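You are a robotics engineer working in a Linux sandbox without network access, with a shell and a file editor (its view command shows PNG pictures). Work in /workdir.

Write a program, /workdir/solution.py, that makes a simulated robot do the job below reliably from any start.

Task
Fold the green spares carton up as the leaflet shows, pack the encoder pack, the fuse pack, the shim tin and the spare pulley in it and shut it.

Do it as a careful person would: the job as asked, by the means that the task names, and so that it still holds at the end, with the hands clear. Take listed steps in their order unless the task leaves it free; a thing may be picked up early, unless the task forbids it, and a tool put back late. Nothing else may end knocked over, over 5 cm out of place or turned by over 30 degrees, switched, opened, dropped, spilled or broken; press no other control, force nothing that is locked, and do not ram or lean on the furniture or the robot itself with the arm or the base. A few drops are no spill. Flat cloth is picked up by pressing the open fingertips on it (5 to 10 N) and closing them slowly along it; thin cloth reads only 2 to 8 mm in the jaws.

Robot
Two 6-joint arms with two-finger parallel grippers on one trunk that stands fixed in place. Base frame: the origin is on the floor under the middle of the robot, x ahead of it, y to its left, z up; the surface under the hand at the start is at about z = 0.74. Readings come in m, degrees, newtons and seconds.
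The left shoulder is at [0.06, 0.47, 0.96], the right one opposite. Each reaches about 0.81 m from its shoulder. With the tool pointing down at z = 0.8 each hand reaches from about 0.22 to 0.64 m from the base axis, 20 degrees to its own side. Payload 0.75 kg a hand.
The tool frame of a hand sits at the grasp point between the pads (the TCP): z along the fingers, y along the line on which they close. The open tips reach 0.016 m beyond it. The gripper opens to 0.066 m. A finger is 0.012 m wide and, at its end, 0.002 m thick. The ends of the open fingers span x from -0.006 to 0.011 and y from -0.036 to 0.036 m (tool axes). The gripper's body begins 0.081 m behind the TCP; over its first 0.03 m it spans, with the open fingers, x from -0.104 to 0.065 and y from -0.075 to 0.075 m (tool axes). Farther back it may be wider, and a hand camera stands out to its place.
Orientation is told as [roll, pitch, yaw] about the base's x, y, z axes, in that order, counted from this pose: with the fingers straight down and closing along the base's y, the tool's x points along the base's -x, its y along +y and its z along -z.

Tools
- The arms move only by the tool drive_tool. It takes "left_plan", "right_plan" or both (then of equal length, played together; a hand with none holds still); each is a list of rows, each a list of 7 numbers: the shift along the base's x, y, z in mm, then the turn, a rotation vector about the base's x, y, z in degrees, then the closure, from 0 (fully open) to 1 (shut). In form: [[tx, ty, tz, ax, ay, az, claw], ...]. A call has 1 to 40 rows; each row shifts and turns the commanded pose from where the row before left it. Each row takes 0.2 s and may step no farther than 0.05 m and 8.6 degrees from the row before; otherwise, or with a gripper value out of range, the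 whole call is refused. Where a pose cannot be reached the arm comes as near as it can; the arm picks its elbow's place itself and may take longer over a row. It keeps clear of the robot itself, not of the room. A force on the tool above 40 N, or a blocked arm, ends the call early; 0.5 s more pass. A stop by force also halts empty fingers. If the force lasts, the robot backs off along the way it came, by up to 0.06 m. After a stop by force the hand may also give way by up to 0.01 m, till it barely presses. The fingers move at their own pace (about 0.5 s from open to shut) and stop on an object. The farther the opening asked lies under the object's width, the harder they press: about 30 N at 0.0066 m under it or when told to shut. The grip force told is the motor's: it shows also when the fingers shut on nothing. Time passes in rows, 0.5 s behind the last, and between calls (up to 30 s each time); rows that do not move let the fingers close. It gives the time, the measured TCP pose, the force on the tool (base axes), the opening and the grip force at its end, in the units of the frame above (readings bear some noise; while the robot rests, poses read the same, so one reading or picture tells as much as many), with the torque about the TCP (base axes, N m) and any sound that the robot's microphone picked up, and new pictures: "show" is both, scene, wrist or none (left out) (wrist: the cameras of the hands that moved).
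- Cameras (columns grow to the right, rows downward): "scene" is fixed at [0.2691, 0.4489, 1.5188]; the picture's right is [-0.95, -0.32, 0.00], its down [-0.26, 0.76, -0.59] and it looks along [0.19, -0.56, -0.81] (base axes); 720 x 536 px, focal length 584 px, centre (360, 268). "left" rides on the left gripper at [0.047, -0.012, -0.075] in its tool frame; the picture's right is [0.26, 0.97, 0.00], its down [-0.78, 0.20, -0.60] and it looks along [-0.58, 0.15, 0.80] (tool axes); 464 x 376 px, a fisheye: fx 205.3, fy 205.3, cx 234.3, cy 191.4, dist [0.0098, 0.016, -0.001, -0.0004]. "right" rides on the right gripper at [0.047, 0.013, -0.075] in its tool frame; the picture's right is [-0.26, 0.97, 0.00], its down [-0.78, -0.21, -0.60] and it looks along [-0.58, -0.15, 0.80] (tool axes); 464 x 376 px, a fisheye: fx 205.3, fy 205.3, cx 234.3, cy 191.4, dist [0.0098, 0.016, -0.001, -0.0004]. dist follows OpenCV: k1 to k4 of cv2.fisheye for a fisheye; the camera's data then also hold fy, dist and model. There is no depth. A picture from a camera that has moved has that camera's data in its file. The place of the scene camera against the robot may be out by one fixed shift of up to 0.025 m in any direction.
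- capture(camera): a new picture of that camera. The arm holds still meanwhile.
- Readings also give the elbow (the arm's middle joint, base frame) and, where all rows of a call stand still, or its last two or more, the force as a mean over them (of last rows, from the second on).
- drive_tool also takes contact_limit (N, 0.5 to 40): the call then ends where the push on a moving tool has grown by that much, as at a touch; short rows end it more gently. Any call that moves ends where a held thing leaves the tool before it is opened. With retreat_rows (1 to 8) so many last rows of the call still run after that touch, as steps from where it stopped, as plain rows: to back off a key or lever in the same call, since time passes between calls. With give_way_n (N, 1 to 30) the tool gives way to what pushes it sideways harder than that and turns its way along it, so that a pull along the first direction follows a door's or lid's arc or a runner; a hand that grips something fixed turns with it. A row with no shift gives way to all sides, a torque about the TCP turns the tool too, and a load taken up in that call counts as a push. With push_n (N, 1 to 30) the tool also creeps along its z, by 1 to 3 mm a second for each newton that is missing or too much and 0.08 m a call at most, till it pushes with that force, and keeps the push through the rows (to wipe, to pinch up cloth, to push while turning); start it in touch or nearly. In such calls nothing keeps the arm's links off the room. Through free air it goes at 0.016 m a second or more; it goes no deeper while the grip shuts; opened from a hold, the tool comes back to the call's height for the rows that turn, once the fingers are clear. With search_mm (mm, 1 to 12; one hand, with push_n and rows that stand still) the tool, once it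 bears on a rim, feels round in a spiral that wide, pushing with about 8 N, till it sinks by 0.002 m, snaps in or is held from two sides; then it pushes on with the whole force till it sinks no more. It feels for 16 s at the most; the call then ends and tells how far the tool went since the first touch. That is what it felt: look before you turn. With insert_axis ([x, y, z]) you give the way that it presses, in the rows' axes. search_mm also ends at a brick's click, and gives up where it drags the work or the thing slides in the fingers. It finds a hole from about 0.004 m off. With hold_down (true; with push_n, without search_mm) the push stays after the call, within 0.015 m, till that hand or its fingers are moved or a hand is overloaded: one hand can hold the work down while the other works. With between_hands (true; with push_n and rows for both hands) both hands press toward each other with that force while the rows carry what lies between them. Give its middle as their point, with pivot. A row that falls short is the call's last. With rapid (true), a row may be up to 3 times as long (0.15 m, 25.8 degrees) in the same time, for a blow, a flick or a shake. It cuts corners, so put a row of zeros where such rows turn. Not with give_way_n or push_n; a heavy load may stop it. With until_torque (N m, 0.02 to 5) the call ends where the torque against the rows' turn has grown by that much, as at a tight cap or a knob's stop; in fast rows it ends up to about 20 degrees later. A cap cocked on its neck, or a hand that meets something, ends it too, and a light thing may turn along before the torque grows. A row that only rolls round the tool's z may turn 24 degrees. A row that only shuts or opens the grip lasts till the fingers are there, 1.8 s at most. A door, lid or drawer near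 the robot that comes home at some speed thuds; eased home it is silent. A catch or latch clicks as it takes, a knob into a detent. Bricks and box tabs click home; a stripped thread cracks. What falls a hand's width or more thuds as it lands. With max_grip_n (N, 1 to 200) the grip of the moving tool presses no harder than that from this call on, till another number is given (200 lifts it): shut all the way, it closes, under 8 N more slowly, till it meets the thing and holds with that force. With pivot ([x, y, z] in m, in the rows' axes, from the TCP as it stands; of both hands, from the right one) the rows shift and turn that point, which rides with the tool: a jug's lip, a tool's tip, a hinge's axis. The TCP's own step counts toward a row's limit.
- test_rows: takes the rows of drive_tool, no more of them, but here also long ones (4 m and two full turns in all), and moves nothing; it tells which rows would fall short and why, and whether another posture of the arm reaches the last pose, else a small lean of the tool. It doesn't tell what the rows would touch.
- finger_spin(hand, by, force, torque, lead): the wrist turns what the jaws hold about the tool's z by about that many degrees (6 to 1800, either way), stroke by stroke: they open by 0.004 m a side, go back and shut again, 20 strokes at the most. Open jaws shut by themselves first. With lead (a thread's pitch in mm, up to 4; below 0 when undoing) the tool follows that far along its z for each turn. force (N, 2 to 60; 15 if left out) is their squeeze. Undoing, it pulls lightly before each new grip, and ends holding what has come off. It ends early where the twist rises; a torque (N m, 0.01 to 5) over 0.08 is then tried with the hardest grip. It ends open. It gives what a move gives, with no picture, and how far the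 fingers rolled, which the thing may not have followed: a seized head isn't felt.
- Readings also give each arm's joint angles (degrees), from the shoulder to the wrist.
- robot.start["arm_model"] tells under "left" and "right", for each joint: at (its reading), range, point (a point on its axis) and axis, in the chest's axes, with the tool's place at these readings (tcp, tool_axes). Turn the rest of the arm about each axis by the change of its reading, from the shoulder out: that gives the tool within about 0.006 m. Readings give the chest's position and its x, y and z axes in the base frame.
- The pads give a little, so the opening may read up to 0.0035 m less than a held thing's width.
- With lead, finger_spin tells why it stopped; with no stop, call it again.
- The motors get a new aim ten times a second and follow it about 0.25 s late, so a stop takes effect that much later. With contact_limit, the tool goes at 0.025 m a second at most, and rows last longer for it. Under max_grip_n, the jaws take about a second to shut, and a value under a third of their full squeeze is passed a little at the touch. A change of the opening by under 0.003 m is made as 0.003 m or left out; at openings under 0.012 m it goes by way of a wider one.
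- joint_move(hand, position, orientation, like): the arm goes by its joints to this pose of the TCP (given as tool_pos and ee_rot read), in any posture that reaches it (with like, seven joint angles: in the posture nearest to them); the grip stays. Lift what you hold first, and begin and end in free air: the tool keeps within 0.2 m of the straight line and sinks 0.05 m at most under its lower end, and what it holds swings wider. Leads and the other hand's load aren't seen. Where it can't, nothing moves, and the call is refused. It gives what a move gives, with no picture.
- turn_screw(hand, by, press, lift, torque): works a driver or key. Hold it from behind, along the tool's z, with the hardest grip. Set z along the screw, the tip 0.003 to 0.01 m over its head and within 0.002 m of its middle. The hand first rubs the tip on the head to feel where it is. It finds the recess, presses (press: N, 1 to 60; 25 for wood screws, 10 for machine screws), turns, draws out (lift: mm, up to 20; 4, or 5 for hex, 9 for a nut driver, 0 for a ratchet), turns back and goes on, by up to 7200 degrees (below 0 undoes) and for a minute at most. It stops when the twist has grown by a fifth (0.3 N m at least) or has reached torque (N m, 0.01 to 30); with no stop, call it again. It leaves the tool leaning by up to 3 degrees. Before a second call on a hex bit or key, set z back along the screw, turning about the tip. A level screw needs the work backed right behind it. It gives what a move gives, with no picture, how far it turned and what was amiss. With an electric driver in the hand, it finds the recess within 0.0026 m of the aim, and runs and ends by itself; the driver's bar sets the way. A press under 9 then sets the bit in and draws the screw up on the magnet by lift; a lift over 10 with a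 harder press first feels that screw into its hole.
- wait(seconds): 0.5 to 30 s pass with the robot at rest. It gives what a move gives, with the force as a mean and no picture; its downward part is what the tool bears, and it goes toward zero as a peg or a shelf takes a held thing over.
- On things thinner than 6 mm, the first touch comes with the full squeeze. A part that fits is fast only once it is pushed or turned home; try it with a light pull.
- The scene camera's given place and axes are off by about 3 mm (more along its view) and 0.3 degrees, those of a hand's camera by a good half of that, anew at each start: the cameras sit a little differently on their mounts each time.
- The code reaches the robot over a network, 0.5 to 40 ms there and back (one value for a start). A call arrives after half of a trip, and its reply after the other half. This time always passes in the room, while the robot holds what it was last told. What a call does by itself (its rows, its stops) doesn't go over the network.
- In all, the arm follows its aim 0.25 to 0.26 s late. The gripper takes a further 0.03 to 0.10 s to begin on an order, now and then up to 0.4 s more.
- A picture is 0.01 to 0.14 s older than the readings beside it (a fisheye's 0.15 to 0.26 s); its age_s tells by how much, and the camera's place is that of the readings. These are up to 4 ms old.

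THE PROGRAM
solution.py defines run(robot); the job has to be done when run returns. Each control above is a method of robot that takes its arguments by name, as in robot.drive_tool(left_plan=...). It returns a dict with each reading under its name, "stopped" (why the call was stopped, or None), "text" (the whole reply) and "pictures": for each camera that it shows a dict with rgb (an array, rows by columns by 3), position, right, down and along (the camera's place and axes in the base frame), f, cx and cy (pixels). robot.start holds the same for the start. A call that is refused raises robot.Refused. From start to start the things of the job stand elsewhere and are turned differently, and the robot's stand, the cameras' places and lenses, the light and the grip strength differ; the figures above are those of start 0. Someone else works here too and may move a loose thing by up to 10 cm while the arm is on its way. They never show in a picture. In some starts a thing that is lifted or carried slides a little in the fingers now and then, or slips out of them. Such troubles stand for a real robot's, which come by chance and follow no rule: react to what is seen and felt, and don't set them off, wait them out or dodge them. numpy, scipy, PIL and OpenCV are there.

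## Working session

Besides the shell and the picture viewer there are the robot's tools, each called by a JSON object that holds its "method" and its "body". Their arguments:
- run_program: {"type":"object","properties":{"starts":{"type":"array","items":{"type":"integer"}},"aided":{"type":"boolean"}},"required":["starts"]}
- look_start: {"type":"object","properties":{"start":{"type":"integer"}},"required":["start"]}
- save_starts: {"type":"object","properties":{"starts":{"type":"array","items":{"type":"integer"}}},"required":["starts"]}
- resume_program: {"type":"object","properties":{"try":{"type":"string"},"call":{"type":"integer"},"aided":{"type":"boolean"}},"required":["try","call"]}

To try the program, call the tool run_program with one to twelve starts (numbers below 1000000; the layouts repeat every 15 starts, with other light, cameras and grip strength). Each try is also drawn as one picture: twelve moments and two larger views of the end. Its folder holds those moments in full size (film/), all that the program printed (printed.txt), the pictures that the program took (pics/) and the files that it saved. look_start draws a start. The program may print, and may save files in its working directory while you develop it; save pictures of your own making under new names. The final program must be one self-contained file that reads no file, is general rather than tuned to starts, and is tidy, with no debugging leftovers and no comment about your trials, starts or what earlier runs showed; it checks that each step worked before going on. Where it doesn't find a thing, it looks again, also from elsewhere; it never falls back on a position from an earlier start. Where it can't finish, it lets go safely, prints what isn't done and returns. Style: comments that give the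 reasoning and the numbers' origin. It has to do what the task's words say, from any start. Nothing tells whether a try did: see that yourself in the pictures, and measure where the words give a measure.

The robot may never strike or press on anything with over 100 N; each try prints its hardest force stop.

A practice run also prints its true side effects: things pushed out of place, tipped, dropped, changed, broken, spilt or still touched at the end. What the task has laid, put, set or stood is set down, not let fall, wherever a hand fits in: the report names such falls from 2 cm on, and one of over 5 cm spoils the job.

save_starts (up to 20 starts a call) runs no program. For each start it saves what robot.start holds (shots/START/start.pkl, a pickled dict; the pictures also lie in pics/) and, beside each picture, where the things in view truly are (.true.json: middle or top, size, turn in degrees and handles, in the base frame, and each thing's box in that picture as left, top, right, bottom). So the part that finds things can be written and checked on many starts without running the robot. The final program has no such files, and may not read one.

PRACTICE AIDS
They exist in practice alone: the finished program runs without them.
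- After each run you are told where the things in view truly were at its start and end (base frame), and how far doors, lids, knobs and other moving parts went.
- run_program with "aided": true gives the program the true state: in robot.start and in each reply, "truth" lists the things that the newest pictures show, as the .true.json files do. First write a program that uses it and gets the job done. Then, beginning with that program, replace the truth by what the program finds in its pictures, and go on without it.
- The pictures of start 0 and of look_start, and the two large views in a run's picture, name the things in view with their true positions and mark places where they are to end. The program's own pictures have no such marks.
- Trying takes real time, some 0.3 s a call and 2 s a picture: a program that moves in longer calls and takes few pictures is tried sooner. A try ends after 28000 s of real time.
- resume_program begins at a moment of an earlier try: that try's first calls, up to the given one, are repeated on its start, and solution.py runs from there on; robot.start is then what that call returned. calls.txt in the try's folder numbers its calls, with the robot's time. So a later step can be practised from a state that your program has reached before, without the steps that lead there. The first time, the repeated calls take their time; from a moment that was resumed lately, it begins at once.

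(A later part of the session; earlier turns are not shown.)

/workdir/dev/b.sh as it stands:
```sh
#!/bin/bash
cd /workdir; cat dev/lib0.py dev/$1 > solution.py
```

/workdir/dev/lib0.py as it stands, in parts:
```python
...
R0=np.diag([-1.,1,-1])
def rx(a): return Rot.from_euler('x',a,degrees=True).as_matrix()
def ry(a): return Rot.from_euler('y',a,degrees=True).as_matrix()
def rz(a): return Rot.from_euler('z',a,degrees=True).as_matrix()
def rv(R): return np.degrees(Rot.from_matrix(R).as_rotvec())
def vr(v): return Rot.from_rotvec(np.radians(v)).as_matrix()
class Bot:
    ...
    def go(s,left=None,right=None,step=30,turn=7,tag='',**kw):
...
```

View /tmp/m.png

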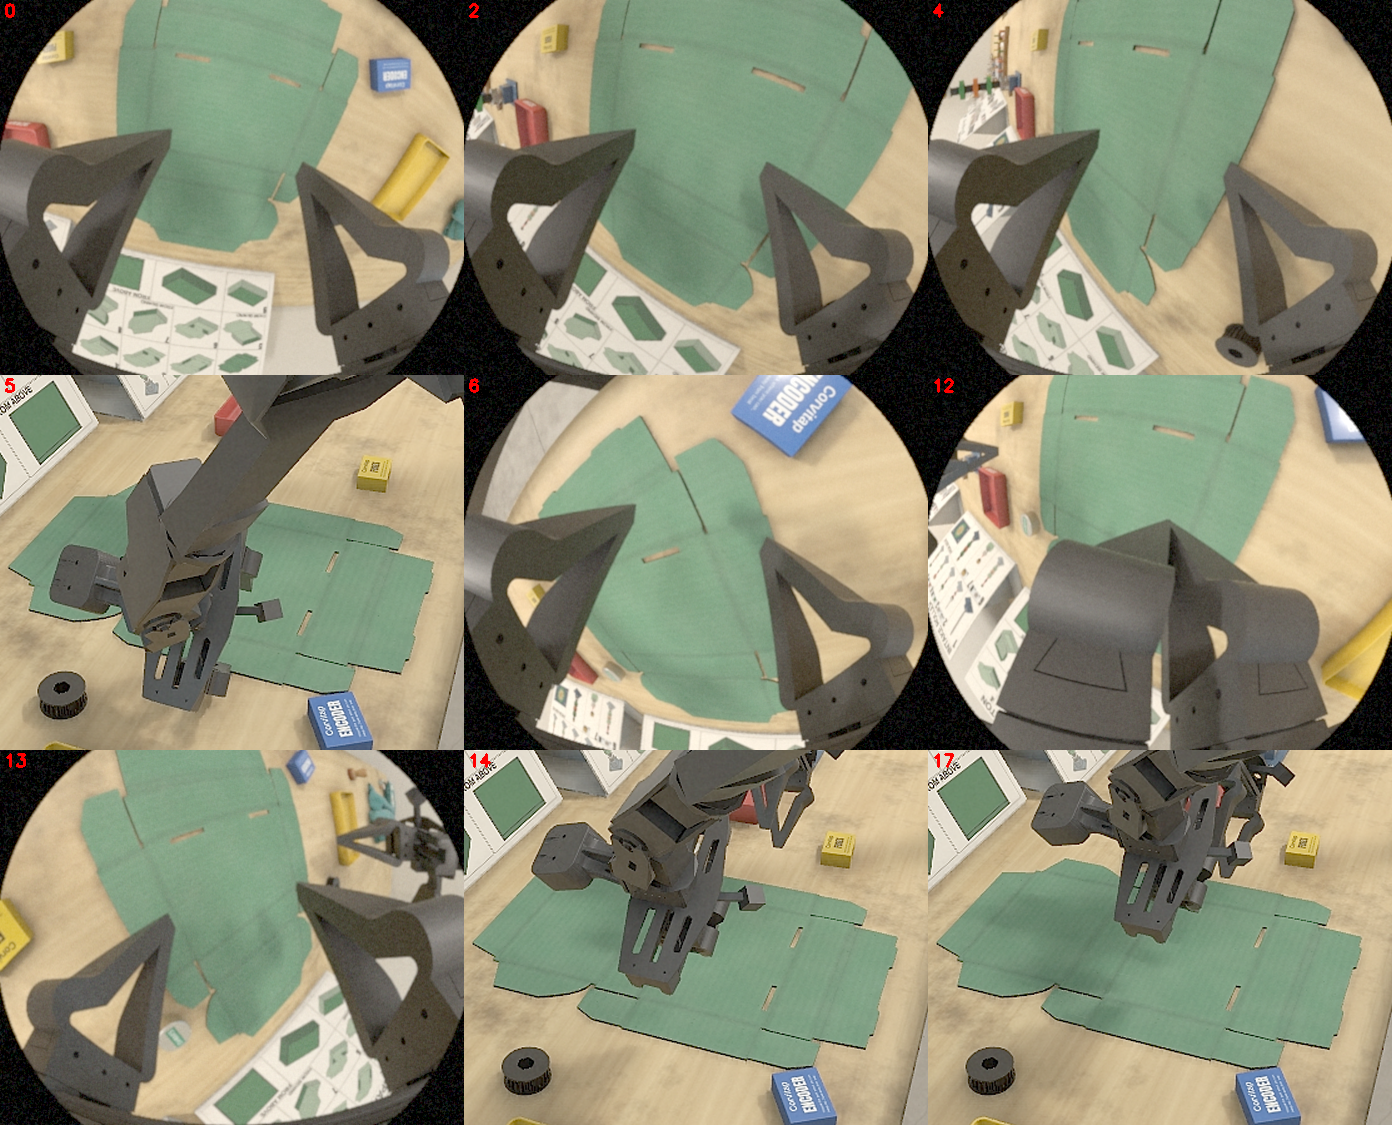

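```bash
cd /workdir; cat >> dev/lib0.py <<'E'
SH={'left':np.array([60.,470,960]),'right':np.array([60.,-470,960])}
SG={'left':-1,'right':1}
def fk(h,q):
    g=SG[h]; A=rz(g*q[0]); B=A@ry(q[1]); C=B@ry(q[2]); R=C@rz(g*q[3])@ry(q[4])@rz(g*q[5])
    return SH[h]+B@[60,0,300]+C@[0,0,300]+R@[0,0,200],R
def ik(h,p,R,near=None):
    g=SG[h]; w=np.array(p)-R@[0,0,200]-SH[h]
    a=np.arctan2(w[1],w[0]); r=np.hypot(w[0],w[1]); d=np.linalg.norm(w); L1=np.hypot(60,300); L2=300
    c=(d*d-L1*L1-L2*L2)/(2*L1*L2); e=np.arccos(np.clip(c,-1,1)); o=np.arctan2(60,300)
    q2=np.arctan2(r,w[2])-np.arctan2(L2*np.sin(e),L1+L2*np.cos(e))-o; q3=e+o
    M=(rz(np.degrees(a))@ry(np.degrees(q2+q3))).T@R
    q5=np.arccos(np.clip(M[2,2],-1,1)); q4=np.arctan2(M[1,2],M[0,2]); q6=np.arctan2(M[2,1],-M[2,0])
    q=np.degrees([g*a,q2,q3,g*q4,q5,g*q6])
    if near is not None:
        alt=q*[1,1,1,1,-1,1]+[0,0,0,180,0,180]
        q,alt=[near+(x-near+180)%360-180 for x in (q,alt)]
        if abs(alt-near).sum()<abs(q-near).sum(): q=alt
    return q
def jq(r,h): return np.array(r[h+'_joint angles'])[[0,1,3,4,5,6]]
E
cat > dev/e2.py <<'E'
def main(b):
    rng=np.random.default_rng(0); D=[]
    b.go(left=[([330,200,930],rx(-25)@R0)],right=[([330,-200,930],rx(25)@R0)])
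    q0={h:ik(h,*b.cmd[h]) for h in SH}
    base=dict(q0)
    for i in range(70):
        if i%10==0:
            base={h:ik(h,[rng.uniform(280,480),-SG[h]*rng.uniform(130,220),rng.uniform(830,880)],rx(SG[h]*rng.uniform(10,50))@ry(rng.uniform(-20,20))@R0) for h in SH}
        amp=[2,0.5,1,3][i%4]
        q={h:base[h]+rng.uniform(-1,1,6)*amp*[1,1,1,2,2,2] for h in SH}
        b.go(left=[fk('left',q['left'])],right=[fk('right',q['right'])],step=[30,8,4][i%3])
        D.append((q,{k:v for k,v in b.last.items() if k not in('pictures','truth')}))
    pickle.dump(D,open('D.pkl','wb'))
    print('\n'*60)
E
dev/b.sh e2.py; python3 -c "
import sys; sys.path.insert(0,'dev')
from lib0 import *
L=pickle.load(open('runs/003_start13/log.pkl','rb'))
for e in L[::2]:
    r=e['read']; h='left'; q=jq(r,h); p,R=fk(h,q)
    print(p-np.array(r[h+'_tool_pos'])*1000, rv(R@(Rot.from_euler('xyz',r[h+'_ee_rot'],degrees=True).as_matrix()@R0).T), q, q-ik(h,*e['cmd'][h],near=q))
"
```

```text
[ 0.  -0.5 -0.5] [-0.   0.1 -0.1] [56.  51.5 38.8  0.  89.8 55.8] [ 0.1 -0.5  1.3  0.  -0.7 -0.1]
[ 0.4 -0.1 -0.9] [-0.   0.1 -0. ] [44.3 37.5 87.2 34.3 39.7 21.2] [-0.2  1.2  0.7  0.7 -0.4 -0.5]
[-0.1 -0.7 -0.3] [-0.1  0.1 -0. ] [ 32.   36.  108.3  81.2  37.3 -36.6] [-0.1 -0.6  0.7  1.4 -0.2 -1. ]
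[-0.1 -0.8 -0. ] [-0.  -0.1 -0.1] [ 44.4  35.3  93.9  26.2  53.2 -11.5] [-0.4  0.4  1.   1.  -0.  -0.9]
[ 0.5 -0.3  0. ] [-0.  -0.  -0.1] [45.8 36.5 81.   6.3 43.2 72.2] [ 0.1 -0.6  1.4 -0.7 -0.8  0.7]
[ 0.3  0.  -0.9] [ 0.1  0.  -0.1] [ 51.6  36.8  95.  -42.7  18.4  94.4] [-0.1 -0.5  0.6 -2.4 -0.4  2.2]
[ 0.6 -0.6  0.1] [-0.1 -0.1 -0.1] [39.  29.8 98.6 38.3 38.5 12. ] [ 0.1  0.8  0.8  0.7 -1.1 -0.2]
[ 0.6 -0.6  0.1] [-0.1 -0.1 -0.1] [39.  29.8 98.6 38.3 38.5 12. ] [ 0.1  0.8  0.8  0.7 -1.1 -0.2]
[ 0.6 -0.6  0. ] [-0.  -0.1 -0. ] [44.5 34.5 88.1 33.7 40.2 22.1] [ 0.  -0.8  1.9  1.  -1.1 -0.7]
```

{"method": "run_program", "body": {"starts": [13], "aided": true}}

```text
start 13: the program ran to its end; ended at 108 s after 71 calls; force stops 0; side effects: none; picture: runs/004_start13/film.png
truly, at the start (base frame, m): green spares carton middle [0.401, -0.005, 0.741], turned -90.0 degrees; encoder pack middle [0.282, 0.165, 0.749], turned -58.0 degrees; green spares carton inside top [0.403, -0.005, 0.743], turned -90.0 degrees; fuse pack middle [0.343, -0.231, 0.749], turned -85.0 degrees; shim tin middle [0.512, -0.162, 0.749], turned 178.0 degrees; spare pulley middle [0.508, 0.212, 0.748], turned -80.0 degrees; green spares carton left front ear middle [0.315, 0.108, 0.741], turned to -0.0 degrees (shut 90.0, open 0.0); green spares carton left side middle [0.4, 0.109, 0.741], turned to 0.0 degrees (shut 90.0, open 0.0); green spares carton front wall middle [0.318, -0.005, 0.741], turned to -0.0 degrees (shut 90.0, open 0.0); green spares carton wall top middle [0.293, -0.005, 0.741], turned to -0.0 degrees (shut 90.0, open 0.0); green spares carton inner wall middle [0.269, -0.005, 0.741], turned to 0.0 degrees (shut 90.0, open 0.0); green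 spares carton left back ear middle [0.483, 0.109, 0.741], turned to 0.0 degrees (shut 90.0, open 0.0); green spares carton right front ear middle [0.316, -0.118, 0.741], turned to -0.0 degrees (shut 90.0, open 0.0); green spares carton right side middle [0.402, -0.118, 0.741], turned to 0.0 degrees (shut 90.0, open 0.0); yellow tray middle [0.405, 0.32, 0.752], turned -180.0 degrees; green spares carton back wall middle [0.484, -0.004, 0.741], turned to -0.0 degrees (shut 90.0, open 0.0)
truly, at the end (base frame, m): green spares carton middle [0.401, -0.005, 0.741], turned -90.0 degrees; encoder pack middle [0.282, 0.165, 0.749], turned -58.0 degrees; green spares carton inside top [0.403, -0.005, 0.743], turned -90.0 degrees; fuse pack middle [0.259, -0.209, 0.749], turned -86.0 degrees; shim tin middle [0.512, -0.162, 0.749], turned 178.0 degrees; spare pulley middle [0.508, 0.212, 0.748], turned -80.0 degrees; green spares carton left front ear middle [0.315, 0.108, 0.741], turned to -0.0 degrees (shut 90.0, open 0.0); green spares carton left side middle [0.4, 0.109, 0.741], turned to 0.0 degrees (shut 90.0, open 0.0); green spares carton right front ear middle [0.316, -0.118, 0.741], turned to -0.0 degrees (shut 90.0, open 0.0); green spares carton right side middle [0.402, -0.118, 0.741], turned to 0.0 degrees (shut 90.0, open 0.0); green spares carton left back ear middle [0.483, 0.109, 0.741], turned to 0.0 degrees (shut 90.0, open 0.0); green spares carton front wall middle [0.318, -0.005, 0.741], turned to -0.0 degrees (shut 90.0, open 0.0); green spares carton right back ear middle [0.484, -0.117, 0.741], turned to 0.0 degrees (shut 90.0, open 0.0); green spares carton wall top middle [0.293, -0.005, 0.741], turned to -0.0 degrees (shut 90.0, open 0.0);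 green spares carton inner wall middle [0.269, -0.005, 0.741], turned to 0.0 degrees (shut 90.0, open 0.0); scrap tray middle [0.505, -0.32, 0.754], turned -90.0 degrees
truly, parts that move: green spares carton left front ear turns from 90 (shut) to 0 (open) degrees: -0 at the start, -0 to -0 on the way, -0 at the end; green spares carton left side turns from 90 (shut) to 0 (open) degrees: 0 at the start, 0 to 0 on the way, 0 at the end; green spares carton front wall turns from 90 (shut) to 0 (open) degrees: -0 at the start, -0 to -0 on the way, -0 at the end; green spares carton wall top turns from 90 (shut) to 0 (open) degrees: -0 at the start, -0 to -0 on the way, -0 at the end; green spares carton inner wall turns from 90 (shut) to 0 (open) degrees: 0 at the start, 0 to 0 on the way, 0 at the end; green spares carton left back ear turns from 90 (shut) to 0 (open) degrees: 0 at the start, 0 to 0 on the way, 0 at the end; green spares carton right front ear turns from 90 (shut) to 0 (open) degrees: -0 at the start, -0 to -0 on the way, -0 at the end; green spares carton right side turns from 90 (shut) to 0 (open) degrees: 0 at the start, 0 to 0 on the way, 0 at the end
0.2 126.1] e[2.3 3.7 3.2] a[-0.1 -0.3  1. ] F[ 3.3 -3.9 -0.5] w65.9 R p[  59.6 -138.7   87.4] e[-2.7  0.4  2.6] a[ 0.3  0.2 -0.2] F[-3.2 -1.6  1.4] w65.9 
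[91.2]  L p[-27.7 191.  126.9] e[-4.3  6.4  1.3] a[0.1 0.8 0.4] F[-5.3  3.4 -0.5] w65.9 R p[  58.6 -133.9   85.8] e[ 0.3 -1.3 -1.9] a[ 0.1  0.6 -0.1] F[ 5.8  2.9 -1. ] w65.9 
[92.1]  L p[-25.6 181.4 129. ] e[-2.8  7.1 -4. ] a[0.4 1.1 0.6] F[ 0.7 -0.8 -2.2] w65.9 R p[  54.2 -122.2   86.8] e[-1.7 -1.8 -0.4] a[ 0.1  0.3 -0.2] F[0.6 0.8 1. ] w65.9 
[94.2]  L p[-21.8 165.5 143. ] e[-3.   8.1 -8.5] a[0.6 1.5 0.2] F[ 1.3 -0.4 -5.3] w65.9 R p[  70.3 -134.6   93.7] e[-3.1  0.  -9.3] a[-0.3  1.5 -0.2] F[ 8.8  6.3 -3.2] w65.9 
[95.8]  L p[-60.6 123.9 144.9] e[-0.1  3.9 -3.5] a[ 0.5  0.6 -0. ] F[ 6.6 -7.1 -1.6] w65.9 R p[ -49.8 -205.5  113.9] e[-1.8  1.8  0.2] a[-0.   0.6 -0.2] F[ 6.3  3.5 -3.2] w65.9 
[97.1]  L p[-49.  143.3 135. ] e[-0.9  3.5  1.4] a[-0.1  0.4  0.1] F[ 4.9 -4.8 -0.3] w65.9 R p[ -48.9 -208.5  110.8] e[-0.9 -0.5  3.1] a[ 0.6  0.6 -0.6] F[ 3.6  0.4 -0.9] w65.9 
[98.2]  L p[-50.1 140.5 136. ] e[-1.3  7.  -4.9] a[0.8 0.5 0. ] F[ 3.6 -2.9 -2.7] w65.9 R p[ -48.  -206.1  112.2] e[-2.7 -1.2  0.4] a[ 0.3  0.8 -0.1] F[ 1.9  0.8 -2.5] w65.9 
[99.1]  L p[-54.1 167.8 135.3] e[ 1.   2.4 -0.7] a[-0.2 -0.1  0.2] F[ 6.9 -6.  -2.7] w65.9 R p[ -10.1 -209.8  136.7] e[-6.6 -0.6 -6.3] a[-0.2  1.6  0.2] F[ 1.4  1.8 -3.4] w65.9 
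[101.5]  L p[-42.3 147.2 133.1] e[-2.5  7.7  2.4] a[0.2 0.3 0.4] F[-4.6  4.7  0.8] w65.9 R p[ -48.3 -220.9  101.5] e[1.4 2.4 8.2] a[ 0.9 -0.6 -0.4] F[0.1 0.4 3. ] w65.9 
[103.2]  L p[-49.8 147.8 131.3] e[ 0.3  5.9 -1.5] a[-0.   0.2  0.6] F[ 1.5 -2.2 -3.2] w65.9 R p[ -48.9 -212.8  105. ] e[-4.  -2.6 -3.2] a[-0.2  1.4 -0.4] F[ 0.5 -0.4 -4.2] w65.9 
[104.1]  L p[-54.2 142.5 134.7] e[ 1.2  5.5 -2.7] a[0.6 0.2 0.2] F[ 6.6 -5.5 -3.4] w65.9 R p[ -46.8 -210.8  106.5] e[-0.   1.4  5. ] a[ 0.7 -0.  -0.3] F[ 1.2  0.8 -0.3] w65.9 
[105.2]  L p[-70.1 141.3 128.4] e[ 1.9  5.3 -0.6] a[ 0.3 -0.2  0.4] F[ 5.9 -6.3 -3.5] w65.9 R p[ -60.5 -202.2  104.8] e[2.5 0.3 7.7] a[ 0.6 -0.4 -0.6] F[ 0.1 -0.2  1.5] w65.9 
[107.6]  L p[-56.1 136.8 131.4] e[-2.7  5.9  3.2] a[-0.2 -0.   0.2] F[-4.4  5.3  1.4] w65.9 R p[ -40.5 -208.6  112.7] e[-5.3 -0.8 -3.1] a[-0.1  1.4 -0. ] F[ 1.2  0.6 -4.6] w65.9 
[108.3]  L p[-54.8 142.7 128.9] e[ 0.5  3.2 -2.2] a[0.  0.1 0.2] F[ 6.  -5.5 -3.7] w65.9 R p[ -47.1 -210.8  110.2] e[-0. -1.  5.] a[ 0.8  0.2 -0.8] F[-3.  -2.  -0.8] w65.9
```

```bash
cd /workdir; python3 - <<'E'
import sys; sys.path.insert(0,'dev')
from lib0 import *
np.set_printoptions(precision=2)
D=pickle.load(open('runs/004_start13/D.pkl','rb'))
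for h in SH:
    QC=np.array([ik(h,*fk(h,d[0][h]),near=jq(d[1],h)) for d in D]); Q=np.array([jq(d[1],h) for d in D])
    E=(Q-QC)[1:]; dq=np.diff(Q,axis=0)
    for j in range(6):
        up=dq[:,j]>0.35; dn=dq[:,j]<-0.35
        print(h,j,'up %.2f %.2f'%(E[up,j].mean(),E[up,j].std()),'dn %.2f %.2f'%(E[dn,j].mean(),E[dn,j].std()),'range',E[:,j].min().round(1),E[:,j].max().round(1))
    # torque vs error
    TAU=[]
    for d,q in zip(D,Q):
        p,R=fk(h,q); J=np.zeros((6,6))
        for j in range(6):
            p2,R2=fk(h,q+np.eye(6)[j]*0.01); J[:3,j]=(p2-p)/1000/np.radians(0.01); J[3:,j]=rv(R2@R.T)/0.01
        TAU.append(J.T@np.r_[d[1][h+'_force'],d[1][h+'_moment']])
    TAU=np.array(TAU)
    for j in range(6):
        A=np.c_[np.radians(Q-QC)[:,j],np.ones(len(Q))]; x=np.linalg.lstsq(A,TAU[:,j],rcond=None)[0]
        print('  kp',j,x,'res',(A@x-TAU[:,j]).std().round(2))
    if h=='left':
        for i in range(1,22): print(np.diff(QC,axis=0)[i],dq[i],E[i])
E
```

```text
left 0 up -0.43 0.16 dn -0.18 0.18 range -0.7 0.2
left 1 up -0.93 0.20 dn 0.38 0.35 range -1.4 1.0
left 2 up 0.44 0.13 dn 1.35 0.16 range 0.2 1.7
left 3 up 0.37 0.46 dn 0.68 0.34 range -0.4 1.4
left 4 up -0.49 0.20 dn 0.03 0.25 range -1.0 0.4
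left 5 up -0.49 0.35 dn -0.27 0.33 range -1.2 0.3
  kp 0 [19.82  0.1 ] res 0.51
  kp 1 [39.34  0.58] res 0.79
  kp 2 [244.84  -3.83] res 0.78
  kp 3 [ 8.12 -0.12] res 0.25
  kp 4 [-7.52 -0.13] res 1.17
  kp 5 [-1.96 -0.02] res 0.05
[-0.12 -0.53 -0.14  1.79  0.74 -1.53] [ 0.   0.  -0.1  1.5  0.2 -1.4] [ 0.17 -0.18  1.37 -0.11 -0.81  0.06]
[-1.69  1.12 -2.47  2.43  1.71 -2.56] [-1.9  0.4 -2.1  2.6  1.5 -2.6] [-0.05 -0.9   1.74  0.05 -1.01  0.02]
[ 0.56 -2.53  2.11 -6.4  -6.72  3.77] [ 0.3 -0.6  0.7 -5.7 -5.8  3.2] [-0.31  1.03  0.32  0.76 -0.1  -0.55]
[ 1.21  2.22  0.32  3.32  3.27 -0.79] [ 1.3  0.4  0.6  2.7  2.7 -0.4] [-0.21 -0.79  0.6   0.13 -0.67 -0.16]
[-0.07  0.14 -0.11  0.03  0.84  1.88] [0.  0.1 0.  0.3 0.8 1.6] [-0.14 -0.83  0.71  0.41 -0.71 -0.43]
[ 2.83  2.17 -1.94  4.73  3.83  2.14] [ 2.9  2.2 -1.4  4.3  3.9  2.5] [-0.07 -0.8   1.25 -0.03 -0.65 -0.07]
[-3.12 -1.02  0.27 -3.82 -3.76 -7.64] [-3.   0.   0.  -3.2 -3.6 -7.3] [ 0.05  0.21  0.98  0.59 -0.48  0.27]
[ 0.57 -2.16  1.68 -2.    0.02  3.9 ] [ 0.3 -1.7  1.3 -2.1 -0.1  3.5] [-0.22  0.67  0.6   0.48 -0.6  -0.13]
[ -4.94 -19.54  32.58  27.42 -35.12 -27.96] [ -4.7 -20.   32.4  27.5 -34.6 -28. ] [ 0.01  0.21  0.42  0.56 -0.08 -0.17]
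[-2.63  0.73 -2.05  3.85  5.7  -6.12] [-2.8  0.  -1.2  4.2  5.6 -6.7] [-0.15 -0.52  1.27  0.91 -0.18 -0.76]
[ 3.63 -1.68  0.44  0.47 -2.28  4.56] [ 3.6 -0.6  0.   0.8 -2.4  4.1] [-0.18  0.56  0.84  1.24 -0.3  -1.22]
[-0.93  1.22  1.35 -2.41 -2.33 -0.59] [-0.7  0.   0.8 -2.6 -2.   0.2] [ 0.05 -0.66  0.29  1.04  0.03 -0.43]
[-0.05 -0.3  -1.04 -0.39 -0.63 -1.14] [-0.1  0.  -0.2 -0.3 -0.4 -1.4] [-0.   -0.36  1.13  1.14  0.26 -0.69]
[-1.2  -2.03  1.65 -3.76  0.84  2.87] [-1.2 -1.3  0.9 -3.5  0.1  2.6] [-0.    0.37  0.38  1.4  -0.48 -0.96]
[-0.67  2.78 -2.68  2.82  2.06 -1.45] [-0.7  1.5 -1.7  2.4  2.  -1. ] [-0.03 -0.9   1.36  0.98 -0.54 -0.51]
[ 2.12 -0.77  1.65  0.17 -2.64 -0.14] [ 1.8  0.   0.7  0.4 -2.  -0.5] [-0.35 -0.13  0.42  1.21  0.1  -0.87]
[-0.97  0.48 -0.02  2.63 -1.62  2.22] [-0.8  0.   0.1  2.8 -1.8  2.1] [-0.18 -0.62  0.54  1.39 -0.08 -0.99]
[-2.    1.39 -0.69 -4.05  7.2   1.52] [-2.   1.2  0.  -4.2  7.   1.7] [-0.17 -0.81  1.22  1.23 -0.28 -0.81]
[  7.02   9.05 -21.42 -25.01  10.42  28.07] [  6.7   8.9 -21.1 -25.5  10.   28.3] [-0.49 -0.96  1.54  0.74 -0.7  -0.58]
[-0.56 -1.43  1.81 -1.23 -2.98 -3.32] [-0.3  0.1  0.5 -1.2 -2.2 -3.2] [-0.23  0.57  0.23  0.77  0.08 -0.46]
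[-0.57  0.2  -1.12  1.33  1.15  0.76] [-0.4 -0.1 -0.1  0.7  0.5  0.6] [-0.06  0.28  1.25  0.14 -0.57 -0.62]
right 0 up -0.25 0.11 dn 0.10 0.13 range -0.4 0.3
right 1 up -0.75 0.21 dn 0.47 0.53 range -1.1 1.3
right 2 up 0.10 0.30 dn 0.78 0.33 range -0.3 1.4
right 3 up 0.84 1.41 dn 0.91 0.56 range -0.4 5.1
right 4 up -0.05 0.23 dn 0.45 0.31 range -0.5 1.1
right 5 up -0.39 1.11 dn -0.30 1.31 range -5.1 1.1
  kp 0 [16.4  -0.04] res 0.53
  kp 1 [64.27  0.58] res 0.68
  kp 2 [120.56  -0.84] res 0.94
  kp 3 [-0.39 -0.01] res 0.22
  kp 4 [-3.99 -0.1 ] res 0.81
  kp 5 [ 0.2 -0. ] res 0.05
```

```bash
cd /workdir; cat > dev/vis0.py <<'E'
import numpy as np, cv2
from scipy.spatial.transform import Rotation as Rot
def mir(p): return [(u,-v) for u,v in p][::-1]
def sym(p): return p+mir(p)
side=[(-60,91.5),(60,91.5),(60,135),(-60,135)]
fe=[(-58.2,94.5),(-58.2,133),(-96,133),(-113,123),(-113,94.5)]
be=[(58.2,94.5),(108,94.5),(108,124),(90,133),(58.2,133)]
wing=[(110,87.3),(211,87.3),(198,124),(150,124),(135,117),(122,108),(114,99)]
# name: parent, hinge point, axis, polygon
PAN={'base':(None,None,None,sym([(-61.5,91.5),(61.5,91.5)])),
'ls':('base',(0,91.5),(1,0),side),'rs':('base',(0,-91.5),(-1,0),mir(side)),
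'lfe':('ls',(-58.2,0),(0,1),fe),'rfe':('rs',(-58.2,0),(0,1),mir(fe)),
'lbe':('ls',(58.2,0),(0,-1),be),'rbe':('rs',(58.2,0),(0,-1),mir(be)),
'fw':('base',(-61.5,0),(0,1),sym([(-104.5,92.5),(-61.5,92.5)])),
'wt':('fw',(-104.5,0),(0,1),sym([(-111.4,88.5),(-104.5,88.5)])),
'iw':('wt',(-111.4,0),(0,1),sym([(-153,34),(-156.3,35),(-156.3,67),(-153,68),(-153,88.5),(-111.4,88.5)])),
'bw':('base',(61.5,0),(0,-1),sym([(61.5,92.5),(104.8,92.5)])),
'l':('bw',(104.8,0),(0,-1),sym([(104.8,87.3),(218,87.3)])),
'llw':('l',(0,87.3),(1,0),wing),'rlw':('l',(0,-87.3),(-1,0),mir(wing)),
'tf':('l',(218,0),(0,-1),sym([(218,85),(253,73)]))}
def project(p,P):
    d=P-p['position']*1000; x,y,z=d@p['right'],d@p['down'],d@p['along']
    if p.get('model')=='fisheye':
        r=np.hypot(x,y)+1e-9; t=np.arctan2(r,z); k=p['dist']; t2=t*t
        s=t*(1+t2*(k[0]+t2*(k[1]+t2*(k[2]+t2*k[3]))))/r
    else: s=1/z
    return np.stack([x*s*p['f']+p['cx'],y*s*p['f']+p['cy']],-1)
def moved(p,x):
    R=Rot.from_rotvec(np.radians(x[3:])).as_matrix(); q=dict(p)
    q['position']=p['position']+x[:3]/1000
    for k in ('right','down','along'): q[k]=R@p[k]
    return q
def outline(step=4):
    m=np.zeros((1400,2200),'u1')
    for n,(a,b,c,poly) in PAN.items(): cv2.fillPoly(m,[np.round((np.array(poly)+[200,175])*4).astype('i4')],1)
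    m=cv2.morphologyEx(m,cv2.MORPH_CLOSE,np.ones((21,21)))
    P=[];N=[];I=[]
    for n,(a,b,c,poly) in PAN.items():
        poly=np.array(poly,float); ar=np.sum(poly[:,0]*np.roll(poly[:,1],-1)-poly[:,1]*np.roll(poly[:,0],-1))
        for i in range(len(poly)):
            A,B=poly[i],poly[(i+1)%len(poly)]; L=np.linalg.norm(B-A); t=(B-A)/L; nr=np.array([t[1],-t[0]])*np.sign(ar)
            for s in np.arange(2.5,L-2,step):
                q=A+t*s; k=np.round((q+nr*2+[200,175])*4).astype(int)
                if not m[k[1],k[0]]: P.append(q);N.append(nr);I.append((n,i))
    return np.array(P),np.array(N),I
OP,ON,OI=outline(3)
def fit(p,C,RC,prior=(30,30,30,8,8,8),ranges=(25,15,8,4,3,3)):
    im=p['rgb'].astype('f4'); s=im.sum(2)+30; g=(im[...,1]-im[...,0])/s; 
    lin=im[...,0]
    x=np.zeros(6); N3=np.c_[ON,0*ON[:,0]]@RC.T
    for rg in ranges:
        cam=moved(p,x); P=np.c_[OP,0*OP[:,0]]@RC.T+C
        P[:,2]+=np.where(((cam['position']*1000-P)*N3).sum(1)>0,0,3)
        a=project(cam,P); t=project(cam,P+np.cross(N3,[0,0,1]))-a; n=np.c_[t[:,1],-t[:,0]]; n/=np.linalg.norm(n,axis=1)[:,None]
        n*=np.sign(((project(cam,P+N3)-a)*n).sum(1))[:,None]
        o=np.arange(-rg-5,rg+5.01,0.5); S=(a[:,None]+n[:,None]*o[None,:,None]).astype('f4')
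        G=cv2.remap(g,S[...,0],S[...,1],1); Lr=cv2.remap(lin,S[...,0],S[...,1],1)
        D=Lr[:,12:-8]-Lr[:,8:-12]
        ok=(np.maximum(G[:,:-20],G[:,4:-16])>0.06)&(G[:,16:-4]<-0.02)
        D2=D*ok; k=D2.argmax(1); ii=np.arange(len(k)); good=(D2[ii,k]>15)&(k>0)&(k<D.shape[1]-1)
        kk=np.clip(k,1,D.shape[1]-2); y0,y1,y2=D[ii,kk-1],D[ii,kk],D[ii,kk+1]
        d=o[10:-10][kk]+0.5*np.clip(0.5*(y0-y2)/np.minimum(y0-2*y1+y2,-1e-3),-1,1)
        tgt=a+n*d[:,None]
        for it in range(5):
            a=project(moved(p,x),P); r=((tgt-a)*n).sum(1)
            J=np.stack([((project(moved(p,x+e*0.01),P)-a)*n).sum(1)/0.01 for e in np.eye(6)],1)
            w=good/(1+(r/(rg/4))**2)
            W=np.diag(1/np.array(prior)**2)
            x=x+np.linalg.solve(J.T@(J*w[:,None])+W,J.T@(w*r)-W@x)
    sc=((project(cam,P+N3)-project(cam,P))*n).sum(1)
    return x,good,r,r/sc,a
E
cat > dev/t1.py <<'E'
import sys,json; sys.path.insert(0,'dev')
from lib0 import *; from vis0 import *
from collections import defaultdict
L=pickle.load(open('runs/003_start13/log.pkl','rb'))
C=np.array([401,-5,740.]); RC=rz(0.3)
acc=defaultdict(list); ims=[]
for e in L:
    p=e['pic']; x,good,r,mm,a=fit(p,C,RC)
    t=''
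    if e['cam']!='scene':
        h=e['cam']; tp=np.array(e['read'][h+'_tool_pos'])*1000; cp=p['position']*1000
        t=f"tcp err {cp+x[:3]+vr(x[3:])@(tp-cp)-tp} q {jq(e['read'],h)}"
        im=p['rgb'].copy()
        for q,gd in zip(a,good): cv2.circle(im,tuple(np.round(q).astype(int).tolist()),1,(255,0,0) if gd else (0,0,255),-1)
        ims.append(im)
    print(e['cam'],x,good.sum(),np.median(abs(r[good])).round(2),t)
    for i,gd,m in zip(OI,good,mm):
        if gd: acc[i].append(m)
print({f'{k[0]}{k[1]}':round(float(np.median(v)),1) for k,v in acc.items()})
cv2.imwrite('/tmp/m.png',np.vstack([np.hstack(ims[:3]),np.hstack(ims[3:6])])[:,:,::-1])
E
python3 dev/t1.py
```

```text
left [ 0.4 -0.8 -3.7  1.  -1.5  0.4] 282 0.25 tcp err [ 2.2  0.8 -2.2] q [56.  51.5 38.8  0.  89.8 55.8]
scene [ -0.9  11.5 -17.3  -0.4  -0.3   0. ] 404 0.24 
left [-3.8 -3.4 -4.3  1.4 -0.8 -0.5] 231 0.18 tcp err [-3.  -2.  -4.3] q [44.3 37.5 87.2 34.3 39.7 21.2]
scene [ -2.3  11.2 -17.3  -0.4  -0.3   0.1] 342 0.28 
left [-3.2 -3.5 -4.7  0.8 -0.1 -1. ] 247 0.21 tcp err [-3.9 -3.5 -5.2] q [ 32.   36.  108.3  81.2  37.3 -36.6]
scene [ -3.1  10.8 -16.1  -0.3  -0.3   0.2] 316 0.21 
left [-1.1 -1.1 -4.4  1.3 -0.8 -1.1] 268 0.14 tcp err [-0.8  0.1 -4.9] q [ 44.4  35.3  93.9  26.2  53.2 -11.5]
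scene [  0.6  13.5 -17.9  -0.4  -0.3  -0.1] 330 0.3 
left [-4.1 -2.3 -3.5  1.4 -1.3 -0.5] 213 0.35 tcp err [-2.2 -0.9 -2.1] q [45.8 36.5 81.   6.3 43.2 72.2]
scene [ -0.8  12.2 -17.2  -0.3  -0.3   0. ] 371 0.26 
left [-4.3 -4.2 -2.   1.  -1.2 -0.7] 201 0.24 tcp err [-3.5 -4.4 -0.3] q [ 51.6  36.8  95.  -42.7  18.4  94.4]
scene [  0.1  12.8 -17.9  -0.4  -0.3  -0.1] 365 0.29 
left [ 0.5 -1.2 -5.1  1.1 -0.4 -1.4] 152 0.18 tcp err [ 0.4 -1.  -5.2] q [39.  29.8 98.6 38.3 38.5 12. ]
right [-2.1 -1.5  3.8 -0.5  2.4  1.1] 320 0.29 tcp err [-5.8 -1.1  1.6] q [ 33.4  27.6 108.2  69.7  39.  -21.6]
scene [ -0.6  11.4 -14.6  -0.2  -0.2   0.1] 319 0.19 
left [-0.6  4.4 -5.9  0.6 -0.7 -0.4] 142 0.17 tcp err [ 0.   4.8 -5.6] q [44.5 34.5 88.1 33.7 40.2 22.1]
right [-1.9 -5.4  2.5  0.2  2.9  0.3] 303 0.24 tcp err [-5.4 -4.8  0.4] q [ 40.   32.7  98.7  67.2  36.2 -12.1]
scene [ -0.2  12.7 -17.8  -0.4  -0.3  -0. ] 368 0.28 
{'ls2': 0.2, 'rs0': 0.2, 'lfe1': 0.1, 'lfe2': 0.2, 'lfe3': 2.0, 'lfe4': -1.2, 'rfe1': 0.1, 'rfe2': 0.4, 'rfe4': -0.6, 'lbe1': 0.2, 'lbe2': -0.1, 'fw3': 1.8, 'wt0': 0.4, 'wt2': 0.6, 'iw1': -0.2, 'iw3': 0.1, 'iw4': -0.8, 'bw1': -0.2, 'l0': 1.4, 'l1': 0.5, 'l2': 0.4, 'llw1': -0.0, 'llw2': -0.8, 'llw3': -0.8, 'llw4': -0.9, 'llw5': -0.6, 'llw6': -1.1, 'rlw4': 0.3, 'tf0': -1.4, 'tf1': 0.1, 'tf2': -2.1, 'rfe0': 1.3, 'lbe3': 0.6, 'rbe0': 0.4, 'rbe1': -0.2, 'rbe2': 0.1, 'iw6': -0.4, 'iw7': -0.2, 'iw9': -0.5, 'iw11': 0.1, 'rlw0': -0.7, 'rlw1': -1.0, 'rlw2': -1.0, 'rlw3': -0.9, 'rlw6': -0.8, 'lbe0': -1.6, 'rbe3': -2.0}
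```

```bash
cd /workdir
cat > dev/lib1.py <<'E'
import numpy as np, pickle, cv2
from scipy.spatial.transform import Rotation as Rot
np.set_printoptions(precision=1,suppress=True,linewidth=200)
OUT=[]
def log(*a): OUT.append(' '.join(str(x) for x in a))
R0=np.diag([-1.,1,-1])
def rx(a): c,s=np.cos(np.radians(a)),np.sin(np.radians(a)); return np.array([[1,0,0],[0,c,-s],[0,s,c]])
def ry(a): c,s=np.cos(np.radians(a)),np.sin(np.radians(a)); return np.array([[c,0,s],[0,1,0],[-s,0,c]])
def rz(a): c,s=np.cos(np.radians(a)),np.sin(np.radians(a)); return np.array([[c,-s,0],[s,c,0],[0,0,1]])
def rv(R): return np.degrees(Rot.from_matrix(R).as_rotvec())
def vr(v): return Rot.from_rotvec(np.radians(v)).as_matrix()
def sind(a): return np.sin(np.radians(a))
def cosd(a): return np.cos(np.radians(a))
SH={'left':np.array([60.,470,960]),'right':np.array([60.,-470,960])}
SG={'left':-1,'right':1}
def fk(h,q):
    g=SG[h]; A=rz(g*q[0]); B=A@ry(q[1]); C=B@ry(q[2]); R=C@rz(g*q[3])@ry(q[4])@rz(g*q[5])
    return SH[h]+B@[60,0,300]+C@[0,0,300]+R@[0,0,200],R
def ik(h,p,R,near=None):
    g=SG[h]; w=np.array(p)-R@[0,0,200]-SH[h]
    a=np.arctan2(w[1],w[0]); r=np.hypot(w[0],w[1]); d=np.linalg.norm(w); L1=np.hypot(60,300); L2=300
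    c=(d*d-L1*L1-L2*L2)/(2*L1*L2); e=np.arccos(np.clip(c,-1,1)); o=np.arctan2(60,300)
    q2=np.arctan2(r,w[2])-np.arctan2(L2*np.sin(e),L1+L2*np.cos(e))-o; q3=e+o
    M=(rz(np.degrees(a))@ry(np.degrees(q2+q3))).T@R
    q5=np.arccos(np.clip(M[2,2],-1,1)); q4=np.arctan2(M[1,2],M[0,2]); q6=np.arctan2(M[2,1],-M[2,0])
    q=np.degrees([g*a,q2,q3,g*q4,q5,g*q6])
    if near is not None:
        alt=q*[1,1,1,1,-1,1]+[0,0,0,180,0,180]
        q,alt=[near+(x-near+180)%360-180 for x in (q,alt)]
        if abs(alt-near).sum()<abs(q-near).sum(): q=alt
    return q
def jq(r,h): return np.array(r[h+'_joint angles'])[[0,1,3,4,5,6]]
DELTA=np.array([.13,.65,.42,.15,.25,.1])
class Arm:
    def __init__(s,b,h):
        s.b=b; s.h=h; s.cmd=b.pose(h); s.des=b.pose(h); s.claw=float(np.clip(1-b.last[h+'_width']/0.066,0,1))
        s.bias=np.zeros(6); s.dirn=np.zeros(6); s.tip=np.array([0,0,16.]); s.err=np.zeros(3); s.Rerr=np.eye(3); s.q=jq(b.last,h)
    def tcp(s,p,R):
        Rw=s.b.RC@R@R0; return s.b.W(p)-Rw@s.tip-s.err, s.Rerr.T@Rw
    def at(s,pose=None):
        p,R=pose or s.b.pose(s.h); R=s.Rerr@R
        return s.b.L(p+s.err+R@s.tip), s.b.RC.T@R@R0.T
    def plan(s,way,step,turn):
        p,R=s.at(s.des); c=s.claw; path=[]
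        for w in way:
            if isinstance(w,int): path+=[(p,R,c)]*w; continue
            P=p if w[0] is None else np.array(w[0],float); Q=R if len(w)<2 or w[1] is None else w[1]
            if len(w)>2 and w[2] is not None: c=w[2]
            a=rv(Q@R.T); n=max(1,int(np.ceil(max(np.linalg.norm(P-p)/step,np.linalg.norm(a)/turn)-1e-6)))
            path+=[(p+(P-p)*k/n,vr(a*k/n)@R,c) for k in range(1,n+1)]; p,R=P,Q
        out=[]; q=ik(s.h,*s.des,near=s.q); d=s.dirn.copy(); cp,cR=s.cmd
        for p,R,c in path:
            des=s.tcp(p,R); q2=ik(s.h,*des,near=q); d=np.clip(d+(q2-q)/0.1,-1,1); q=q2
            if q[2]<14: log('!! reach',s.h,p)
            P,Q=fk(s.h,q-s.bias+DELTA*d)
            out.append(([float(x) for x in np.r_[P-cp,rv(Q@cR.T),c]],des,(P,Q),d,q)); cp,cR=P,Q
        return out
class Bot:
    def __init__(s,robot):
        s.r=robot; s.last=robot.start; s.log=[]; s.T={}; s.D=[]
        s.take(robot.start); s.A={h:Arm(s,h) for h in SH}
    def take(s,r):
        if 'left_tool_pos' in r: s.last=r
        s.new=set()
        for t in r.get('truth') or []:
            n=t['name'].replace('green spares carton','c'); s.T[n]=t; s.new.add(n)
        return r
    def pose(s,h):
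        return np.array(s.last[h+'_tool_pos'])*1000, Rot.from_euler('xyz',s.last[h+'_ee_rot'],degrees=True).as_matrix()@R0
    def frame(s):
        c=np.array(s.T['c']['centre'])*1000; a=s.T['c']['yaw']+90
        s.C=np.array([c[0],c[1],740.]); s.RC=rz(a); s.yaw=a
    def W(s,p): return s.C+s.RC@np.array(p,float)
    def L(s,p): return s.RC.T@(np.array(p,float)-s.C)
    def go(s,left=None,right=None,step=25,turn=6,tag='',free=False,**kw):
        P={h:s.A[h].plan(w,step,turn) for h,w in (('left',left),('right',right)) if w}
        n=max(len(v) for v in P.values())
        for h in P: P[h]+=[([0]*6+[P[h][-1][0][6]],)+P[h][-1][1:]]*(n-len(P[h]))
        for i in range(0,n,40):
            r=s.take(s.r.drive_tool(**{h+'_plan':[row[0] for row in v[i:i+40]] for h,v in P.items()},**kw))
            for h,v in P.items():
                a=s.A[h]; row,a.des,a.cmd,a.dirn,a.q=v[i:i+40][-1]; a.claw=row[6]
                if r['stopped']: a.cmd=a.des=s.pose(h); a.q=jq(r,h)
                s.D.append(dict(h=h,tag=tag,free=free,qc=ik(h,*a.cmd,near=a.q),qd=a.q,q=ik(h,*s.pose(h),near=a.q),d=a.dirn,F=r[h+'_force'],M=r[h+'_moment'],stop=r['stopped']))
            if r['stopped']: break
        s.say(tag,P.keys(),r)
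        if free and not r['stopped']:
            for h in P: a=s.A[h]; a.bias=a.bias+0.5*(ik(h,*s.pose(h),near=a.q)-a.q)
        return r
    def say(s,tag,hs,r):
        t=f"[{r['t']:.1f}] {tag}"
        for h in hs:
            a=s.A[h]; p,R=a.at(); pd,Rd=a.at(a.des)
            t+=f" {h[0].upper()} p{p} e{p-pd} F{(s.RC.T@np.array(r[h+'_force'])).round()} w{r[h+'_width']*1000:.0f}"
        extra=[l for l in r['text'].split('\n') if not l.startswith(('t:','left_','right_','chest','left joints allow','right joints allow'))]
        log(t,r['stopped'] or '',*extra)
    def snap(s,cams=('scene',),tag=''):
        new=set()
        for c in cams:
            r=s.take(s.r.capture(camera=c)); new|=s.new
            s.log.append(dict(tag=tag,cam=c,pic=r['pictures'][c],truth=r.get('truth'),read={k:v for k,v in s.last.items() if k not in('pictures','truth','text','arm_model')}))
        s.new=new; s.state(f'#{len(s.log)-1} '+tag); return r['pictures'][c]
    def state(s,tag=''):
        t=s.T['c']
        log('   >>',tag,'c',s.L(np.array(t['centre'])*1000),round(t['yaw']+90-s.yaw),'tilt',t['tilt'],'' if 'c' in s.new else '(old)',' '.join(f"{''.join(w[0] for w in n.split()[1:])}={v['now']:.0f}" for n,v in s.T.items() if 'moves' in v and n in s.new))
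    def calib(s,h):
        p=s.snap([h],'calib'); x,good,r,mm,a=fit(p,s.C,s.RC); tp=s.pose(h)[0]; cp=p['position']*1000
        a=s.A[h]; a.err=cp+x[:3]+vr(x[3:])@(tp-cp)-tp; a.Rerr=vr(x[3:]); log('   calib',h,a.err,x[3:],good.sum())
    def save(s):
        pickle.dump(s.log,open('log.pkl','wb')); pickle.dump(s.D,open('D.pkl','wb')); open('out.txt','w').write('\n'.join(OUT)+'\n')
def run(robot):
    b=Bot(robot); b.frame()
    try: main(b)
    finally: b.save()
E
cat > dev/b.sh <<'E'
#!/bin/bash
cd /workdir; cat dev/vis0.py dev/lib1.py dev/$1 > solution.py
E
cat > dev/o.sh <<'E'
#!/bin/bash
cd /workdir; d=$(ls -d runs/* | tail -1); echo $d; cat $d/out.txt | sed 's/\. / /g; s/\.\]/]/g; s/  */ /g; s/\[ /[/g; s/ \]/]/g' | tail -n +${1:-1}
E
chmod +x dev/*.sh
cat > dev/e3.py <<'E'
def main(b):
    Lh,Rh=b.A['left'],b.A['right']
    Rh.tip=np.array([2,-33,16.])
    b.go(left=[((0,40,80),rx(-30),1)],right=[((0,-150,80),rx(50),0)],free=True)
    b.go(left=[((0,20,40),rx(-30),1)],right=[((0,-150,30),rx(50),0)],free=True)
    b.calib('left'); b.calib('right')
    b.go(left=[((0,20,15),)],right=[((0,-148,12),)],free=True)
    for z in (6,3,0,-3,-6,-9,-12):
        b.go(left=[((0,20,z),)],right=[((0,-148,max(z,-3)),)],tag=f'z{z}')
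    b.snap(['right'],'down')
    for v in (-140,-134,-128,-122,-116):
        b.go(right=[((0,v,-3),)],tag=f'v{v}',step=4); b.snap(['right'],f'v{v}')
    for v,z in [(-116,3),(-116,9),(-113,15),(-108,22),(-98,27),(-85,27),(-72,22),(-65,15)]:
        b.go(right=[((0,v,z),)],tag=f'v{v}',step=4); b.snap(['right'],f'v{v} z{z}')
    b.go(right=[((0,-140,50),)],step=8); b.snap(['right'],'rel')
    b.r.wait(seconds=5); b.snap(['right'],'5s')
    b.r.wait(seconds=30); b.snap(['right','scene'],'35s')
E
dev/b.sh e3.py
```

```text
(no output)
```

{"method": "run_program", "body": {"starts": [13], "aided": true}}

```text
start 13: the program ran to its end; ended at 62 s after 46 calls; force stops 0; side effects: kit box is still touched; picture: runs/005_start13/film.png
truly, at the start (base frame, m): green spares carton middle [0.401, -0.005, 0.741], turned -90.0 degrees; encoder pack middle [0.282, 0.165, 0.749], turned -58.0 degrees; green spares carton inside top [0.403, -0.005, 0.743], turned -90.0 degrees; fuse pack middle [0.343, -0.231, 0.749], turned -85.0 degrees; shim tin middle [0.512, -0.162, 0.749], turned 178.0 degrees; spare pulley middle [0.508, 0.212, 0.748], turned -80.0 degrees; green spares carton left front ear middle [0.315, 0.108, 0.741], turned to -0.0 degrees (shut 90.0, open 0.0); green spares carton left side middle [0.4, 0.109, 0.741], turned to 0.0 degrees (shut 90.0, open 0.0); green spares carton front wall middle [0.318, -0.005, 0.741], turned to -0.0 degrees (shut 90.0, open 0.0); green spares carton wall top middle [0.293, -0.005, 0.741], turned to -0.0 degrees (shut 90.0, open 0.0); green spares carton inner wall middle [0.269, -0.005, 0.741], turned to 0.0 degrees (shut 90.0, open 0.0); green spares carton left back ear middle [0.483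, 0.109, 0.741], turned to 0.0 degrees (shut 90.0, open 0.0); green spares carton right front ear middle [0.316, -0.118, 0.741], turned to -0.0 degrees (shut 90.0, open 0.0); green spares carton right side middle [0.402, -0.118, 0.741], turned to 0.0 degrees (shut 90.0, open 0.0); yellow tray middle [0.405, 0.32, 0.752], turned -180.0 degrees; green spares carton back wall middle [0.484, -0.004, 0.741], turned to -0.0 degrees (shut 90.0, open 0.0)
truly, at the end (base frame, m): green spares carton middle [0.405, -0.004, 0.741], turned -92.0 degrees; encoder pack middle [0.282, 0.165, 0.749], turned -58.0 degrees; green spares carton inside top [0.407, -0.004, 0.743], turned -92.0 degrees; fuse pack middle [0.343, -0.231, 0.749], turned -85.0 degrees; shim tin middle [0.512, -0.162, 0.749], turned 178.0 degrees; spare pulley middle [0.508, 0.212, 0.748], turned -80.0 degrees; green spares carton right side middle [0.401, -0.117, 0.744], turned to 7.0 degrees (shut 90.0, open 0.0); green spares carton front wall middle [0.322, -0.001, 0.742], turned to 0.1 degrees (shut 90.0, open 0.0); green spares carton back wall middle [0.488, -0.007, 0.742], turned to 0.0 degrees (shut 90.0, open 0.0); green spares carton left side middle [0.409, 0.109, 0.742], turned to 0.1 degrees (shut 90.0, open 0.0); green spares carton wall top middle [0.297, -0.001, 0.742], turned to -0.0 degrees (shut 90.0, open 0.0); green spares carton right back ear middle [0.483, -0.12, 0.744], turned to 0.0 degrees (shut 90.0, open 0.0); green spares carton right front ear middle [0.315, -0.114, 0.744], turned to 0.0 degrees (shut 90.0, open 0.0); green spares carton left front ear middle [0.324, 0.112, 0.742], turned to 0.1 degrees (shut 90.0, open 0.0); green spares carton left back ear middle [0.491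, 0.105, 0.742], turned to 0.0 degrees (shut 90.0, open 0.0); green spares carton inner wall middle [0.272, 0.0, 0.742], turned to -0.0 degrees (shut 90.0, open 0.0)
truly, parts that move: green spares carton left front ear turns from 90 (shut) to 0 (open) degrees: -0 at the start, -0 to 0.1 on the way, 0.1 at the end; green spares carton left side turns from 90 (shut) to 0 (open) degrees: 0 at the start, 0 to 0.1 on the way, 0.1 at the end; green spares carton front wall turns from 90 (shut) to 0 (open) degrees: -0 at the start, -0 to 0.2 on the way, 0.1 at the end; green spares carton wall top turns from 90 (shut) to 0 (open) degrees: -0 at the start, -0 to -0 on the way, -0 at the end; green spares carton inner wall turns from 90 (shut) to 0 (open) degrees: 0 at the start, 0 to 0 on the way, -0 at the end; green spares carton left back ear turns from 90 (shut) to 0 (open) degrees: 0 at the start, 0 to 0 on the way, 0 at the end; green spares carton right front ear turns from 90 (shut) to 0 (open) degrees: -0 at the start, -0 to -0 on the way, 0 at the end; green spares carton right side turns from 90 (shut) to 0 (open) degrees: 0 at the start, 0 to 19.4 on the way, 7 at the end
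```

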